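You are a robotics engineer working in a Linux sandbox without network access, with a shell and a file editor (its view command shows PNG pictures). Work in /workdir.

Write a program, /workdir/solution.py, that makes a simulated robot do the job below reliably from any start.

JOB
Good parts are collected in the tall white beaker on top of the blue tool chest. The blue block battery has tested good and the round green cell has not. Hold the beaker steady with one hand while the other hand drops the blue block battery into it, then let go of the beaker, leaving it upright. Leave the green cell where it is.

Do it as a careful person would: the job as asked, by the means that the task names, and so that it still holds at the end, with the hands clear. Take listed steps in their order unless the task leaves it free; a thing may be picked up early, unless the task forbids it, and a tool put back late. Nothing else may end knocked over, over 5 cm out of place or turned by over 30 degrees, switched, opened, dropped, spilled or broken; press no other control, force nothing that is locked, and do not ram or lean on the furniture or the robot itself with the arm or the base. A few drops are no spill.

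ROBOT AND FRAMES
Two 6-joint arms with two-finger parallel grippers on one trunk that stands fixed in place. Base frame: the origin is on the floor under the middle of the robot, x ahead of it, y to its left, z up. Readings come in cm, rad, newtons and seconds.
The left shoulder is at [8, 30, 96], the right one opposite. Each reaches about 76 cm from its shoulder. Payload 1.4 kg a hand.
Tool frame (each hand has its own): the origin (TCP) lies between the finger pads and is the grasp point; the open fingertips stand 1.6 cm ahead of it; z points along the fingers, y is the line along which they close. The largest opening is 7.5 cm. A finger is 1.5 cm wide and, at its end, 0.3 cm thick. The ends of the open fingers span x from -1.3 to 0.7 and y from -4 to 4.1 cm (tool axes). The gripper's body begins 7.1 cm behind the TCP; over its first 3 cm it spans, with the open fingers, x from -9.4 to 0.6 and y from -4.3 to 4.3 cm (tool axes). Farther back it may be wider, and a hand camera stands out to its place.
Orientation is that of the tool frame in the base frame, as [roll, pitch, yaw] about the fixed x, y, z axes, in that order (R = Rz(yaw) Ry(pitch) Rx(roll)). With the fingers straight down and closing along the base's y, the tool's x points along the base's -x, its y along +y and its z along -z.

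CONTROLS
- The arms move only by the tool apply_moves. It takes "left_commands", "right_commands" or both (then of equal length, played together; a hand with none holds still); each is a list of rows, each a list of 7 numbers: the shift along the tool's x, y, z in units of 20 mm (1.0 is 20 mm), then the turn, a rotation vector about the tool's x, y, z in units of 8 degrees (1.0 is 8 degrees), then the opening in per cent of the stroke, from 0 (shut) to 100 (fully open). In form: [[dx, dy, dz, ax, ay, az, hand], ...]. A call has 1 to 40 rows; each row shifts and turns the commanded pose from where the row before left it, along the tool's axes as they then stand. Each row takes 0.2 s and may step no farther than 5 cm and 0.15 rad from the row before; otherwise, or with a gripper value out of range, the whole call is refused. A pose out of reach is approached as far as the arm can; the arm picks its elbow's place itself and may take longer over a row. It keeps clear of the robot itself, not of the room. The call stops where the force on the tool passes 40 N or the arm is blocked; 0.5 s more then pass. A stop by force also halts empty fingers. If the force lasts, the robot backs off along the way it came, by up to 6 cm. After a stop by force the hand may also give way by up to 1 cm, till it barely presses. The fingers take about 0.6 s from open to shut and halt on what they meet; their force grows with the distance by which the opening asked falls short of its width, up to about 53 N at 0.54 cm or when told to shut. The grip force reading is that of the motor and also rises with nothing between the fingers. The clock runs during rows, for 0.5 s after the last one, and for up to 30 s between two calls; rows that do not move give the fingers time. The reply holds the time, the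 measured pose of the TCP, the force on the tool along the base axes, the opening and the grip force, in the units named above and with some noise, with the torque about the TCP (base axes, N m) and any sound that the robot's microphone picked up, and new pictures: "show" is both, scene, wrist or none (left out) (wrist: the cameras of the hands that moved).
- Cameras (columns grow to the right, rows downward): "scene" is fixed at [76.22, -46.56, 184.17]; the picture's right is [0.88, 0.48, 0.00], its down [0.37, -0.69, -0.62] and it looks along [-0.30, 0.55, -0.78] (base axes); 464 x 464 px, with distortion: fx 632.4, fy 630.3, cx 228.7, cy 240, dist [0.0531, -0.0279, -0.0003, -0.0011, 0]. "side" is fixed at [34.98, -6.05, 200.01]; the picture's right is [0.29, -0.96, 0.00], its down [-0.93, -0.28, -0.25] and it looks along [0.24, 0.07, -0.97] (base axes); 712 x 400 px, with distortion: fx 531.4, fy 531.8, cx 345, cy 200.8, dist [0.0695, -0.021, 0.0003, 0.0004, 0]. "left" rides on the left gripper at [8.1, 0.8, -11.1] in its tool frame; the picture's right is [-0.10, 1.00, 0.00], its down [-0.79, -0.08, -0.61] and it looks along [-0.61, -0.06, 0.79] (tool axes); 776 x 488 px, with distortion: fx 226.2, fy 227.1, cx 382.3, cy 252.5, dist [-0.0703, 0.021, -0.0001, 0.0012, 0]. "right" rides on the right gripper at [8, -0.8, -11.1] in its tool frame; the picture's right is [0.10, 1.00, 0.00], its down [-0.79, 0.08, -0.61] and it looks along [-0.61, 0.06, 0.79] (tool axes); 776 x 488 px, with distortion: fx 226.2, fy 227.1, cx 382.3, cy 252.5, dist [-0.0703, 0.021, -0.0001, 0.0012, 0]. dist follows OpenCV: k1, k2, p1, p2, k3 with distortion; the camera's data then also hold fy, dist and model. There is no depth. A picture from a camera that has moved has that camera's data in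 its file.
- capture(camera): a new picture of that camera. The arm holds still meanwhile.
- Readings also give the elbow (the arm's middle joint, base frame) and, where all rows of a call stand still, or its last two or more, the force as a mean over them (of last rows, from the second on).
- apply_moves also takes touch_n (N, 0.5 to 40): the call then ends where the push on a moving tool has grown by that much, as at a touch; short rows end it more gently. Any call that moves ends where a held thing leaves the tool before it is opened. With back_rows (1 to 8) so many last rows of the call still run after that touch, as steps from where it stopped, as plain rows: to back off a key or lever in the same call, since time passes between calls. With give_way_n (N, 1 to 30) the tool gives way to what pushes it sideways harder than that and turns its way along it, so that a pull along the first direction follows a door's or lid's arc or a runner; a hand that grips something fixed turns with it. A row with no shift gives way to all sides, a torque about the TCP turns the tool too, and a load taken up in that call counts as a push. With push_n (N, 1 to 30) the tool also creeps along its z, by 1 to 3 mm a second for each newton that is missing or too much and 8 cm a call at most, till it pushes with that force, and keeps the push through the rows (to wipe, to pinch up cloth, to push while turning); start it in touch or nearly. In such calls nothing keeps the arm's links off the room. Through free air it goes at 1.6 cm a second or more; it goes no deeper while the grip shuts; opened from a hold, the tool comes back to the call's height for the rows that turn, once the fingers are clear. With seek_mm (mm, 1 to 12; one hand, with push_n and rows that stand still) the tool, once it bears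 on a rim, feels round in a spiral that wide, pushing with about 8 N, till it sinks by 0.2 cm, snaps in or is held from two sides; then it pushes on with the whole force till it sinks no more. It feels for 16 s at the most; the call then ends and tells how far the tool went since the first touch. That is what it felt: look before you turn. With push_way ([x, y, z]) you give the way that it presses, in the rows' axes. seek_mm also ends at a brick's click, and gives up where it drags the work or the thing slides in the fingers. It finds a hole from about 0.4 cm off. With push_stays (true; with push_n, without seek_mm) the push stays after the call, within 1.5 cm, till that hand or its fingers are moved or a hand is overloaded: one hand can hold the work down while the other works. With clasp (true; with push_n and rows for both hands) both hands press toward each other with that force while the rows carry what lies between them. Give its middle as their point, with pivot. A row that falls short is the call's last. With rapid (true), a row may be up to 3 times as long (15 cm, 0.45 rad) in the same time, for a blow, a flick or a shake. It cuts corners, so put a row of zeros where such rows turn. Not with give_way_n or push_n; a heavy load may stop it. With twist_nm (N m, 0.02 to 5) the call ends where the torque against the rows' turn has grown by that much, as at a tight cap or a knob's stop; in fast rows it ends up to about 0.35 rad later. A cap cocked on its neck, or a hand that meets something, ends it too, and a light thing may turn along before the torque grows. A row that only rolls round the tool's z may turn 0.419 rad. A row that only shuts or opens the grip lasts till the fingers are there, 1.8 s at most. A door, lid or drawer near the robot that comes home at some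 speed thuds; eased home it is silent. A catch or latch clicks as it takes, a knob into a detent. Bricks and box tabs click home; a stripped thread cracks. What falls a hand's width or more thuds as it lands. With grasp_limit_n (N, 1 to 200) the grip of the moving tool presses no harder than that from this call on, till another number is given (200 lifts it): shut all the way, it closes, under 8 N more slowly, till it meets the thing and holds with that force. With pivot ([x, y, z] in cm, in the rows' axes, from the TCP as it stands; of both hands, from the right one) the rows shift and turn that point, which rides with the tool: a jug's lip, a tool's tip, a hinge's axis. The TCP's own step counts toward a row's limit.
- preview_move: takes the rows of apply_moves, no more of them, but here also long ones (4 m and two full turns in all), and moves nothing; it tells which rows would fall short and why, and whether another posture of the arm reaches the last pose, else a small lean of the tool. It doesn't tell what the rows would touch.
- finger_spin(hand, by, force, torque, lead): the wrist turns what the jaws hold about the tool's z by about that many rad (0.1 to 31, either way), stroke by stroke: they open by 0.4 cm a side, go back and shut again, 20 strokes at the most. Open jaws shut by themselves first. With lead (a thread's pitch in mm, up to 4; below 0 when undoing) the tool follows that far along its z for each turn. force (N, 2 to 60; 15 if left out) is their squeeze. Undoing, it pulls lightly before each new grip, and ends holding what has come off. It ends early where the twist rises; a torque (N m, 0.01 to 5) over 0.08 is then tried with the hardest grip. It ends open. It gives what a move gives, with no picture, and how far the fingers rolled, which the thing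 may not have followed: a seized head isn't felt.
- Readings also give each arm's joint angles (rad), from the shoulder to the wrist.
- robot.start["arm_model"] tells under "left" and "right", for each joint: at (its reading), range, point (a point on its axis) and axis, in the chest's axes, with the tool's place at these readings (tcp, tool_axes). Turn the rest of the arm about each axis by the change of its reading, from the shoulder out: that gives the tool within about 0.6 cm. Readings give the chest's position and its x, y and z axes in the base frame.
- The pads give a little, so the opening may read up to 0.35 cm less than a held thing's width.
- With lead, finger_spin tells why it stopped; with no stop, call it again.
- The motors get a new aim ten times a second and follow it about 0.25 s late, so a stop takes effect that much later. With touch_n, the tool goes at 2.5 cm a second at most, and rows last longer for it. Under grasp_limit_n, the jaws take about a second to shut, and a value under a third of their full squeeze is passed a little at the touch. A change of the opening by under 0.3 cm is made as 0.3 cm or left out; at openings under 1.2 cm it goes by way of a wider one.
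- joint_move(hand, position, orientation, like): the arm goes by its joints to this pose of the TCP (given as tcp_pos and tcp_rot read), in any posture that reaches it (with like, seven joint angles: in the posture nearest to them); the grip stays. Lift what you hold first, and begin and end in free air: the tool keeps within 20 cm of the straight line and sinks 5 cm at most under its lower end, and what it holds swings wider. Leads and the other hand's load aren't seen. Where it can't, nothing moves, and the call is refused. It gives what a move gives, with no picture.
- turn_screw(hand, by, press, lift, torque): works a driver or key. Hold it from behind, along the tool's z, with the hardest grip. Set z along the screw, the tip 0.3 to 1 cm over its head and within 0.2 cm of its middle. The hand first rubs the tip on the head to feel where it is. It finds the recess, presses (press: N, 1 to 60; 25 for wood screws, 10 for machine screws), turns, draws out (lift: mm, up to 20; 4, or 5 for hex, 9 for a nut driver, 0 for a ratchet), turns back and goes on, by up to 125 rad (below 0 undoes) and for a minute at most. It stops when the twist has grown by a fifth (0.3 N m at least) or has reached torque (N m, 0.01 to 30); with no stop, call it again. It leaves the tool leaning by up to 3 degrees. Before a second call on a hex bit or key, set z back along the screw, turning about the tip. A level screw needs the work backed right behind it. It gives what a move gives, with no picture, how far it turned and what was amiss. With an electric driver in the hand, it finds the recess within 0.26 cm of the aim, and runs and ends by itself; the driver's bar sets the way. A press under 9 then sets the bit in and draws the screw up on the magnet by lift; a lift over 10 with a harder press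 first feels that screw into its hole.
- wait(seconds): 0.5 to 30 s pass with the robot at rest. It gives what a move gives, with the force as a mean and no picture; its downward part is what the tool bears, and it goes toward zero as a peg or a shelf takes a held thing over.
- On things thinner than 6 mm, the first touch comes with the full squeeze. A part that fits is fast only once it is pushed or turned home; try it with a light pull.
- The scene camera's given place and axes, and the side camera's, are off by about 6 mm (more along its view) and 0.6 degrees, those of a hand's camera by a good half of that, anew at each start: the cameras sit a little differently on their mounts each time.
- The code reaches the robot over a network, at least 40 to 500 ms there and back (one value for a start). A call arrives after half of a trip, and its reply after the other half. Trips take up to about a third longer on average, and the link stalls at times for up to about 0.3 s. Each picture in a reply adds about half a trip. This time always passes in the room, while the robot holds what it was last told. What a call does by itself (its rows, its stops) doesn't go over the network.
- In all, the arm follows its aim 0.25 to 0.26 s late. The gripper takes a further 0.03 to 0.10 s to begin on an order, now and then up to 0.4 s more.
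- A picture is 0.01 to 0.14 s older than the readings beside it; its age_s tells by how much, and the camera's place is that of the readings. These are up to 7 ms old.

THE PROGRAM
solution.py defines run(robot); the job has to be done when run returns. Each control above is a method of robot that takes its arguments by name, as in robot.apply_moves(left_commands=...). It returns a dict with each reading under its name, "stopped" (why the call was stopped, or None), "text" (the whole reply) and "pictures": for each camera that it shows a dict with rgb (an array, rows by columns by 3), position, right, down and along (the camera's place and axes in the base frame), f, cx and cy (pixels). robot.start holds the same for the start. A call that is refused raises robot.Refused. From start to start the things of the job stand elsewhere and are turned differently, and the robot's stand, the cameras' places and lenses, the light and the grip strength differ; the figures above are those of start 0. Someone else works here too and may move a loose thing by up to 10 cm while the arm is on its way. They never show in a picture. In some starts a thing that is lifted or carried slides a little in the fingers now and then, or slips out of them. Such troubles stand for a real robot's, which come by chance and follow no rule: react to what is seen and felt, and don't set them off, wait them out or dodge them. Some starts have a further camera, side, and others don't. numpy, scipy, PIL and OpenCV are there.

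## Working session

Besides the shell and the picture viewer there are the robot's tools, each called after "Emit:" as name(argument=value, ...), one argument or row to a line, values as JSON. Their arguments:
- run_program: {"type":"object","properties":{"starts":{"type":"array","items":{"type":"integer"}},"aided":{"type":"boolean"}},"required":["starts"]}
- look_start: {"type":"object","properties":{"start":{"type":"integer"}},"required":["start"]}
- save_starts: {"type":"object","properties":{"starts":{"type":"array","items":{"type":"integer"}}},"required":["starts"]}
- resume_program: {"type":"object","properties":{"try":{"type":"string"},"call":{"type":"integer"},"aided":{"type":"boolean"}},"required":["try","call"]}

Start 0 reads:
time: 0.0
left_tcp_pos: [39.86, 29.96, 88.6]
left_tcp_rot: [3.135, 0.009, 3.131]
left_force: [-0.9, 0.0, -0.3]
left_ft_torque: [-0.01, 0.0, -0.01]
left_gripper_width: 7.5
left_grip_force: 0.1
left_joint angles: [0.005, 0.464, 0.0, 1.625, 1.044, 1.578, -0.005]
left_elbow: [19.81, 29.9, 119.61]
right_tcp_pos: [39.72, -30.29, 88.47]
right_tcp_rot: [-3.134, 0.002, 3.142]
right_force: [0.2, 0.9, -0.8]
right_ft_torque: [0.0, 0.0, 0.01]
right_gripper_width: 7.5
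right_grip_force: 0.1
right_joint angles: [-0.005, 0.466, 0.0, 1.628, 1.045, 1.578, -0.003]
right_elbow: [19.9, -30.11, 119.6]
chest position: [-0.02, -0.0, 96.0]
chest axes: [[1.0, 0.0, 0.0], [0.0, 1.0, 0.0], [0.0, 0.0, 1.0]]
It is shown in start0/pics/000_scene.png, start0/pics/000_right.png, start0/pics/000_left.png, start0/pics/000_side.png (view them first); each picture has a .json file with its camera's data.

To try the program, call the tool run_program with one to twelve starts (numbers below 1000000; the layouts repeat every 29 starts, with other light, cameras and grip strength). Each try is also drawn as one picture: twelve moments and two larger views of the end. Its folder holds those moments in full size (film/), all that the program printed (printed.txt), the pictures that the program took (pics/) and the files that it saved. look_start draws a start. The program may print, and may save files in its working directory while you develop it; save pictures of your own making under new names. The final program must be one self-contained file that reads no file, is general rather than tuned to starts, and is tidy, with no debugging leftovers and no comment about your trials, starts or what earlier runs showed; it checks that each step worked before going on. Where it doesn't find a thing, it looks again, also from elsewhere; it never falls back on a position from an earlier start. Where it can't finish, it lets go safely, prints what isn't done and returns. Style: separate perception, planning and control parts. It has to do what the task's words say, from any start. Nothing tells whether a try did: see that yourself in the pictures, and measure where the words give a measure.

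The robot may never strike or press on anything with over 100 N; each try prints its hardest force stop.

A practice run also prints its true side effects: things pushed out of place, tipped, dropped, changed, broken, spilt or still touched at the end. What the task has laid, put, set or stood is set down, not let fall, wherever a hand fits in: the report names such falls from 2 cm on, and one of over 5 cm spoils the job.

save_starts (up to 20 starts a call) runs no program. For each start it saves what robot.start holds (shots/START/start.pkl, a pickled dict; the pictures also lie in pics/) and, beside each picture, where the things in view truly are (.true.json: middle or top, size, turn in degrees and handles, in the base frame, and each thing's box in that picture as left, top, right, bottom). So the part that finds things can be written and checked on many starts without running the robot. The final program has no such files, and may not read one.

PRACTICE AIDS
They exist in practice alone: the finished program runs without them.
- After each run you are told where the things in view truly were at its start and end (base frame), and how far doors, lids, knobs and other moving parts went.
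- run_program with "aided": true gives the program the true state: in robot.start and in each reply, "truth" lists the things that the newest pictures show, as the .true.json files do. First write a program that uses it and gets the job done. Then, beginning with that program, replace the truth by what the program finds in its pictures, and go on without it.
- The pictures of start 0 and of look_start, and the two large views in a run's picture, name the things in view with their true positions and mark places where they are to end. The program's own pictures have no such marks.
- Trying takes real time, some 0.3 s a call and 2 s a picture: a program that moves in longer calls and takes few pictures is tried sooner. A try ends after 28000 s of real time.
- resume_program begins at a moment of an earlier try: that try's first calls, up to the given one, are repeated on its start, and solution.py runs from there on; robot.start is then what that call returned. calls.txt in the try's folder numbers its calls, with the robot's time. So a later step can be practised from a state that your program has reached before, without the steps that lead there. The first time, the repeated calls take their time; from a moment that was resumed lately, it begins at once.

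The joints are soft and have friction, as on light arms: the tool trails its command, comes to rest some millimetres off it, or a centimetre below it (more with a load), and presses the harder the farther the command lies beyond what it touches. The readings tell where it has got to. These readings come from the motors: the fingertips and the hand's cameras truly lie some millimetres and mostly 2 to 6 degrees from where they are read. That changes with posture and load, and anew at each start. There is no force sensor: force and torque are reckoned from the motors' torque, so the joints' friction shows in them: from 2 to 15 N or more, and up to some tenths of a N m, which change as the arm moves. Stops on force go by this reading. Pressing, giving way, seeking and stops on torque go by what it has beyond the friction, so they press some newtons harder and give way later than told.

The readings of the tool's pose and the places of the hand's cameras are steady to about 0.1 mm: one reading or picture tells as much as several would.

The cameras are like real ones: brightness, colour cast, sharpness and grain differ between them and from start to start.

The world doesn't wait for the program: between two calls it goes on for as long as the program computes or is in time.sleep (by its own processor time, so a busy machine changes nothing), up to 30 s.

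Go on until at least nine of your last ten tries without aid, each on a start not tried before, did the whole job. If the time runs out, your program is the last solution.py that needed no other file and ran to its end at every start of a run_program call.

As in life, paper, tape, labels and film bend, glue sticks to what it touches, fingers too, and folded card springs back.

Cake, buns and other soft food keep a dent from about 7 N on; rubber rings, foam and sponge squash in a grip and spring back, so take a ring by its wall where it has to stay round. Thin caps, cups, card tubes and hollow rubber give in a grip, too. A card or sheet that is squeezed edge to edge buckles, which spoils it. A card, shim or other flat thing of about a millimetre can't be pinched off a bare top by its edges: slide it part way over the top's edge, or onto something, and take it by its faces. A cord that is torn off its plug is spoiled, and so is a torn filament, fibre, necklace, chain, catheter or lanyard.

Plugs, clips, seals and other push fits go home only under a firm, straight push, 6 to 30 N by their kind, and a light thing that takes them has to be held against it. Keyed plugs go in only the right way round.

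```bash
cd /workdir; ls -laR . | head -50; for f in start0/pics/*.json; do echo $f; cat $f; echo; done; nproc; python3 -c "import cv2, scipy, numpy; print(cv2.__version__, scipy.__version__, numpy.__version__)"; python3 --version
```

```text
.:
total 16
drwxr-xr-x  4 agent agent 4096 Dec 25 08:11 .
drwxr-xr-x 22 root  root  4096 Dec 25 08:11 ..
drwxr-xr-x  2 agent agent 4096 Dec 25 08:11 pics
drwxr-xr-x  3 agent agent 4096 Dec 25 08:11 start0

./pics:
total 8
drwxr-xr-x 2 agent agent 4096 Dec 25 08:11 .
drwxr-xr-x 4 agent agent 4096 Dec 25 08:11 ..

./start0:
total 12
drwxr-xr-x 3 agent agent 4096 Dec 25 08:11 .
drwxr-xr-x 4 agent agent 4096 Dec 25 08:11 ..
drwxr-xr-x 2 agent agent 4096 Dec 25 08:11 pics

./start0/pics:
total 1724
drwxr-xr-x 2 agent agent   4096 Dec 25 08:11 .
drwxr-xr-x 3 agent agent   4096 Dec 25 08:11 ..
-rw-r--r-- 1 agent agent    273 Jan  1  1970 000_left.json
-rw-r--r-- 1 agent agent 465823 Jan  1  1970 000_left.png
-rw-r--r-- 1 agent agent    274 Jan  1  1970 000_right.json
-rw-r--r-- 1 agent agent 463843 Jan  1  1970 000_right.png
-rw-r--r-- 1 agent agent    276 Jan  1  1970 000_scene.json
-rw-r--r-- 1 agent agent 373388 Jan  1  1970 000_scene.png
-rw-r--r-- 1 agent agent    272 Jan  1  1970 000_side.json
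-rw-r--r-- 1 agent agent 426181 Jan  1  1970 000_side.png
start0/pics/000_left.json
{"position": [31.73, 30.66, 99.7], "right": [0.1086, 0.9941, 0.0065], "down": [0.7808, -0.0893, 0.6184], "along": [0.6153, -0.0622, -0.7858], "f": 226.2, "cx": 382.3, "cy": 252.5, "fy": 227.1, "dist": [-0.0703, 0.021, -0.0001, 0.0012, 0], "model": "radial", "age_s": 0.038}
start0/pics/000_right.json
{"position": [31.6, -30.99, 99.52], "right": [-0.0969, 0.9953, -0.0079], "down": [0.7867, 0.0815, 0.6119], "along": [0.6097, 0.0532, -0.7908], "f": 226.2, "cx": 382.3, "cy": 252.5, "fy": 227.1, "dist": [-0.0703, 0.021, -0.0001, 0.0012, 0], "model": "radial", "age_s": 0.026}
start0/pics/000_scene.json
{"position": [76.22, -46.56, 184.17], "right": [0.8799, 0.4751, 0.0], "down": [0.3711, -0.6874, -0.6243], "along": [-0.2966, 0.5494, -0.7812], "f": 632.4, "cx": 228.7, "cy": 240.0, "fy": 630.3, "dist": [0.0531, -0.0279, -0.0003, -0.0011, 0], "model": "radial", "age_s": 0.075}
start0/pics/000_side.json
{"position": [34.98, -6.05, 200.01], "right": [0.2894, -0.9572, 0.0], "down": [-0.9262, -0.2801, -0.2523], "along": [0.2415, 0.073, -0.9677], "f": 531.4, "cx": 345.0, "cy": 200.8, "fy": 531.8, "dist": [0.0695, -0.021, 0.0003, 0.0004, 0], "model": "radial", "age_s": 0.048}
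2
4.12.0 1.16.1 2.3.5
Python 3.13.15
```

View /workdir/start0/pics/000_scene.png

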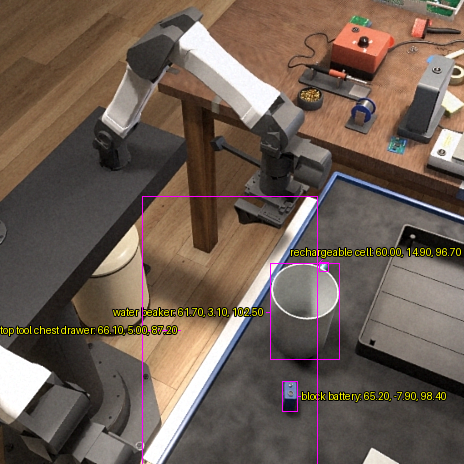

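View /workdir/start0/pics/000_right.png

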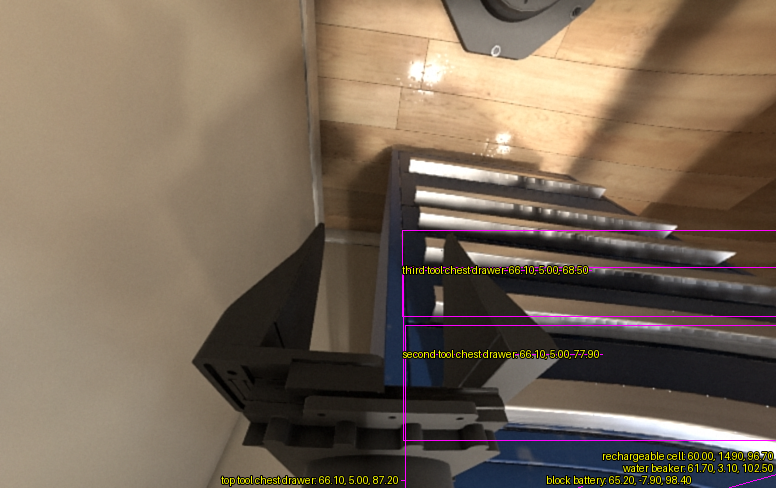

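View /workdir/start0/pics/000_left.png

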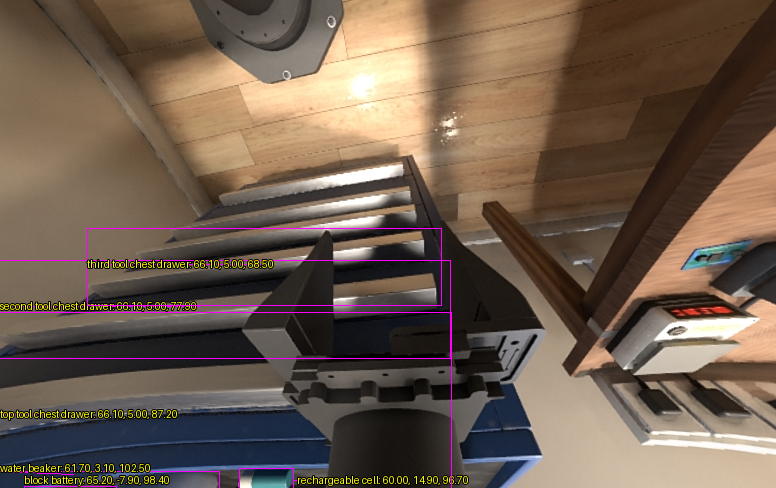

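View /workdir/start0/pics/000_side.png

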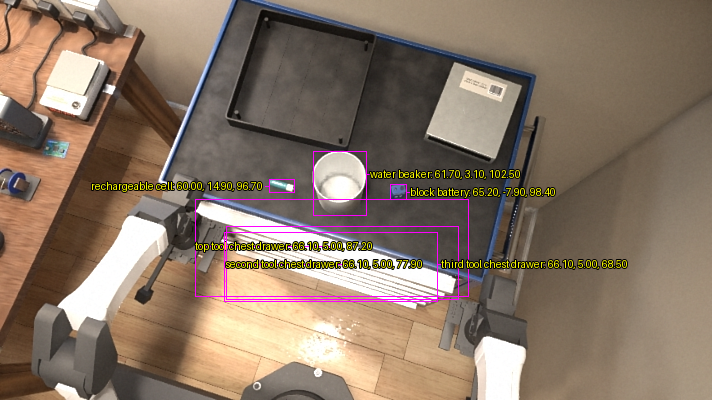

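Emit:
save_starts(
  starts=[0,1,2,3,4,5,6,7,8,9,10,11,12,13,14,15,16,17,18,19],
)

```text
shots/0: start.pkl, pics/000_scene.true.json, pics/000_right.true.json, pics/000_left.true.json, pics/000_side.true.json
shots/1: start.pkl, pics/000_scene.true.json, pics/000_right.true.json, pics/000_left.true.json, pics/000_side.true.json
shots/2: start.pkl, pics/000_scene.true.json, pics/000_right.true.json, pics/000_left.true.json, pics/000_side.true.json
shots/3: start.pkl, pics/000_scene.true.json, pics/000_right.true.json, pics/000_left.true.json, pics/000_side.true.json
shots/4: start.pkl, pics/000_scene.true.json, pics/000_right.true.json, pics/000_left.true.json, pics/000_side.true.json
shots/5: start.pkl, pics/000_scene.true.json, pics/000_right.true.json, pics/000_left.true.json, pics/000_side.true.json
shots/6: start.pkl, pics/000_scene.true.json, pics/000_right.true.json, pics/000_left.true.json, pics/000_side.true.json
shots/7: start.pkl, pics/000_scene.true.json, pics/000_right.true.json, pics/000_left.true.json, pics/000_side.true.json
shots/8: start.pkl, pics/000_scene.true.json, pics/000_right.true.json, pics/000_left.true.json, pics/000_side.true.json
shots/9: start.pkl, pics/000_scene.true.json, pics/000_right.true.json, pics/000_left.true.json, pics/000_side.true.json
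shots/10: start.pkl, pics/000_scene.true.json, pics/000_right.true.json, pics/000_left.true.json, pics/000_side.true.json
shots/11: start.pkl, pics/000_scene.true.json, pics/000_right.true.json, pics/000_left.true.json, pics/000_side.true.json
shots/12: start.pkl, pics/000_scene.true.json, pics/000_right.true.json, pics/000_left.true.json, pics/000_side.true.json
shots/13: start.pkl, pics/000_scene.true.json, pics/000_right.true.json, pics/000_left.true.json, pics/000_side.true.json
shots/14: start.pkl, pics/000_scene.true.json, pics/000_right.true.json, pics/000_left.true.json, pics/000_side.true.json
shots/15: start.pkl, pics/000_scene.true.json, pics/000_right.true.json, pics/000_left.true.json, pics/000_side.true.json
shots/16: start.pkl, pics/000_scene.true.json, pics/000_right.true.json, pics/000_left.true.json, pics/000_side.true.json
shots/17: start.pkl, pics/000_scene.true.json, pics/000_right.true.json, pics/000_left.true.json, pics/000_side.true.json
shots/18: start.pkl, pics/000_scene.true.json, pics/000_right.true.json, pics/000_left.true.json, pics/000_side.true.json
shots/19: start.pkl, pics/000_scene.true.json, pics/000_right.true.json, pics/000_left.true.json, pics/000_side.true.json
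```

```bash
cd /workdir; ls -R shots/0; cat shots/0/pics/000_scene.true.json; python3 -c "
import pickle, numpy as np
s=pickle.load(open('shots/0/start.pkl','rb'))
def show(d,ind=0):
    for k,v in d.items():
        if isinstance(v,dict):
            print(' '*ind,k,':'); show(v,ind+2)
        elif isinstance(v,np.ndarray): print(' '*ind,k,v.shape,v.dtype)
        else: print(' '*ind,k,repr(v))
show(s)
"
```

```text
shots/0:
pics
start.pkl

shots/0/pics:
000_left.json
000_left.png
000_left.true.json
000_right.json
000_right.png
000_right.true.json
000_scene.json
000_scene.png
000_scene.true.json
000_side.json
000_side.png
000_side.true.json
{"time_s": 0.0, "things": [{"name": "block battery", "centre": [65.2, -7.9, 98.4], "size": [2.6, 1.8, 4.8], "yaw": -64.0, "tilt": 0, "foot_top_z": [96.0, 100.8], "box": [282, 381, 297, 411]}, {"name": "water beaker", "centre": [61.7, 3.1, 102.5], "size": [9.6, 9.4, 13.0], "yaw": 5.0, "tilt": 0, "foot_top_z": [96.0, 109.0], "box": [270, 263, 339, 359]}, {"name": "rechargeable cell", "centre": [60.0, 14.9, 96.7], "size": [5.0, 1.4, 1.4], "yaw": -90.0, "tilt": 0, "foot_top_z": [96.0, 97.4], "box": [319, 262, 328, 271]}, {"name": "top tool chest drawer", "centre": [66.1, 5.0, 87.2], "handles": [[49.8, 5.0, 91.2]], "moves": "slides", "axis": [-1.0, 0.0, 0.0], "now": 0.0, "shut_open": [0.0, 37.5], "box": [142, 196, 317, 465]}, {"name": "second tool chest drawer", "centre": [66.1, 5.0, 77.9], "handles": [[49.8, 5.0, 81.9]], "moves": "slides", "axis": [-1.0, 0.0, 0.0], "now": 0.0, "shut_open": [0.0, 37.5]}, {"name": "third tool chest drawer", "centre": [66.1, 5.0, 68.5], "handles": [[49.8, 5.0, 72.5]], "moves": "slides", "axis": [-1.0, 0.0, 0.0], "now": 0.0, "shut_open": [0.0, 37.5]}]} stopped None
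 text 'time: 0.0\nleft_tcp_pos: [39.86, 29.96, 88.6]\nleft_tcp_rot: [3.135, 0.009, 3.131]\nleft_force: [-0.9, 0.0, -0.3]\nleft_ft_torque: [-0.01, 0.0, -0.01]\nleft_gripper_width: 7.5\nleft_grip_force: 0.1\nleft_joint angles: [0.005, 0.464, 0.0, 1.625, 1.044, 1.578, -0.005]\nleft_elbow: [19.81, 29.9, 119.61]\nright_tcp_pos: [39.72, -30.29, 88.47]\nright_tcp_rot: [-3.134, 0.002, 3.142]\nright_force: [0.2, 0.9, -0.8]\nright_ft_torque: [0.0, 0.0, 0.01]\nright_gripper_width: 7.5\nright_grip_force: 0.1\nright_joint angles: [-0.005, 0.466, 0.0, 1.628, 1.045, 1.578, -0.003]\nright_elbow: [19.9, -30.11, 119.6]\nchest position: [-0.02, -0.0, 96.0]\nchest axes: [[1.0, 0.0, 0.0], [0.0, 1.0, 0.0], [0.0, 0.0, 1.0]]'
 time 0.0
 left_tcp_pos [39.86, 29.96, 88.6]
 left_tcp_rot [3.135, 0.009, 3.131]
 left_force [-0.9, 0.0, -0.3]
 left_ft_torque [-0.01, 0.0, -0.01]
 left_gripper_width 7.5
 left_grip_force 0.1
 left_joint angles [0.005, 0.464, 0.0, 1.625, 1.044, 1.578, -0.005]
 left_elbow [19.81, 29.9, 119.61]
 right_tcp_pos [39.72, -30.29, 88.47]
 right_tcp_rot [-3.134, 0.002, 3.142]
 right_force [0.2, 0.9, -0.8]
 right_ft_torque [0.0, 0.0, 0.01]
 right_gripper_width 7.5
 right_grip_force 0.1
 right_joint angles [-0.005, 0.466, 0.0, 1.628, 1.045, 1.578, -0.003]
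 right_elbow [19.9, -30.11, 119.6]
 chest position [-0.02, -0.0, 96.0]
 chest axes [[1.0, 0.0, 0.0], [0.0, 1.0, 0.0], [0.0, 0.0, 1.0]]
 pictures :
   scene :
     position (3,) float64
     right (3,) float64
     down (3,) float64
     along (3,) float64
     f 632.4
     cx 228.7
     cy 240.0
     fy 630.3
     dist (5,) float64
     model 'radial'
     age_s 0.075
     rgb (464, 464, 3) uint8
   right :
     position (3,) float64
     right (3,) float64
     down (3,) float64
     along (3,) float64
     f 226.2
     cx 382.3
     cy 252.5
     fy 227.1
     dist (5,) float64
     model 'radial'
     age_s 0.026
     rgb (488, 776, 3) uint8
   left :
     position (3,) float64
     right (3,) float64
     down (3,) float64
     along (3,) float64
     f 226.2
     cx 382.3
     cy 252.5
     fy 227.1
     dist (5,) float64
     model 'radial'
     age_s 0.038
     rgb (488, 776, 3) uint8
   side :
     position (3,) float64
     right (3,) float64
     down (3,) float64
     along (3,) float64
     f 531.4
     cx 345.0
     cy 200.8
     fy 531.8
     dist (5,) float64
     model 'radial'
     age_s 0.048
     rgb (400, 712, 3) uint8
 arm_model :
   left :
     at [0.00559, 0.46391, 0.0, 1.62543, 1.04301, 1.57813, -0.00559]
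     range [[-2.58309, 3.01942], [-1.53589, 2.05949], [0.0, 0.0], [0.03491, 3.05433], [-1.53589, 1.53589], [0.03491, 3.10669], [-2.05949, 2.05949]]
     point [[6.0, 30.0, -4.09], [8.0, 29.99, 0.0], [8.0, 29.99, 0.0], [19.81, 29.92, 23.61], [44.07, 29.79, 16.68], [48.08, 29.77, 9.31], [44.17, 29.82, 5.75]]
     axis [[0.0, 0.0, -1.0], [0.0055, 1.0, 0.0], [0.0, 0.0, 0.0], [0.0055, 1.0, 0.0], [0.0055, 1.0, 0.0], [0.9999, -0.0055, 0.0091], [-0.0091, -0.0073, 0.9999]]
     slides [False, False, False, False, False, False, False]
     tcp [39.89, 29.96, -7.39]
     tool_axes [[-0.9999, 0.011, -0.0091], [0.0109, 0.9999, 0.0074], [0.0091, 0.0073, -0.9999]]
   right :
     at [-0.00471, 0.4667, 0.0, 1.62804, 1.04528, 1.5769, -0.00436]
     range [[-2.58309, 3.01942], [-1.53589, 2.05949], [0.0, 0.0], [0.03491, 3.05433], [-1.53589, 1.53589], [0.03491, 3.10669], [-2.05949, 2.05949]]
     point [[6.0, -30.0, -4.09], [8.0, -30.01, 0.0], [8.0, -30.01, 0.0], [19.88, -30.06, 23.58], [44.09, -30.18, 16.52], [48.06, -30.2, 9.12], [44.11, -30.2, 5.59]]
     axis [[0.0, 0.0, 1.0], [0.0048, 1.0, 0.0], [0.0, 0.0, 0.0], [0.0048, 1.0, 0.0], [0.0048, 1.0, 0.0], [-1.0, 0.0048, -0.0016], [0.0015, -0.0061, -1.0]]
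     slides [False, False, False, False, False, False, False]
     tcp [39.73, -30.28, -7.52]
     tool_axes [[-1.0, 0.0005, -0.0015], [0.0005, 1.0, -0.0061], [0.0015, -0.0061, -1.0]]
```

Emit:
save_starts(
  starts=[20,21,22,23,24,25,26,27,28,29,30,31,32,33,34,35,36,37,38,39],
)

```text
shots/20: start.pkl, pics/000_scene.true.json, pics/000_right.true.json, pics/000_left.true.json, pics/000_side.true.json
shots/21: start.pkl, pics/000_scene.true.json, pics/000_right.true.json, pics/000_left.true.json, pics/000_side.true.json
shots/22: start.pkl, pics/000_scene.true.json, pics/000_right.true.json, pics/000_left.true.json, pics/000_side.true.json
shots/23: start.pkl, pics/000_scene.true.json, pics/000_right.true.json, pics/000_left.true.json, pics/000_side.true.json
shots/24: start.pkl, pics/000_scene.true.json, pics/000_right.true.json, pics/000_left.true.json, pics/000_side.true.json
shots/25: start.pkl, pics/000_scene.true.json, pics/000_right.true.json, pics/000_left.true.json, pics/000_side.true.json
shots/26: start.pkl, pics/000_scene.true.json, pics/000_right.true.json, pics/000_left.true.json, pics/000_side.true.json
shots/27: start.pkl, pics/000_scene.true.json, pics/000_right.true.json, pics/000_left.true.json, pics/000_side.true.json
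shots/28: start.pkl, pics/000_scene.true.json, pics/000_right.true.json, pics/000_left.true.json, pics/000_side.true.json
shots/29: start.pkl, pics/000_scene.true.json, pics/000_right.true.json, pics/000_left.true.json, pics/000_side.true.json
shots/30: start.pkl, pics/000_scene.true.json, pics/000_right.true.json, pics/000_left.true.json, pics/000_side.true.json
shots/31: start.pkl, pics/000_scene.true.json, pics/000_right.true.json, pics/000_left.true.json, pics/000_side.true.json
shots/32: start.pkl, pics/000_scene.true.json, pics/000_right.true.json, pics/000_left.true.json, pics/000_side.true.json
shots/33: start.pkl, pics/000_scene.true.json, pics/000_right.true.json, pics/000_left.true.json, pics/000_side.true.json
shots/34: start.pkl, pics/000_scene.true.json, pics/000_right.true.json, pics/000_left.true.json, pics/000_side.true.json
shots/35: start.pkl, pics/000_scene.true.json, pics/000_right.true.json, pics/000_left.true.json, pics/000_side.true.json
shots/36: start.pkl, pics/000_scene.true.json, pics/000_right.true.json, pics/000_left.true.json, pics/000_side.true.json
shots/37: start.pkl, pics/000_scene.true.json, pics/000_right.true.json, pics/000_left.true.json, pics/000_side.true.json
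shots/38: start.pkl, pics/000_scene.true.json, pics/000_right.true.json, pics/000_left.true.json, pics/000_side.true.json
shots/39: start.pkl, pics/000_scene.true.json, pics/000_right.true.json, pics/000_left.true.json, pics/000_side.true.json
```

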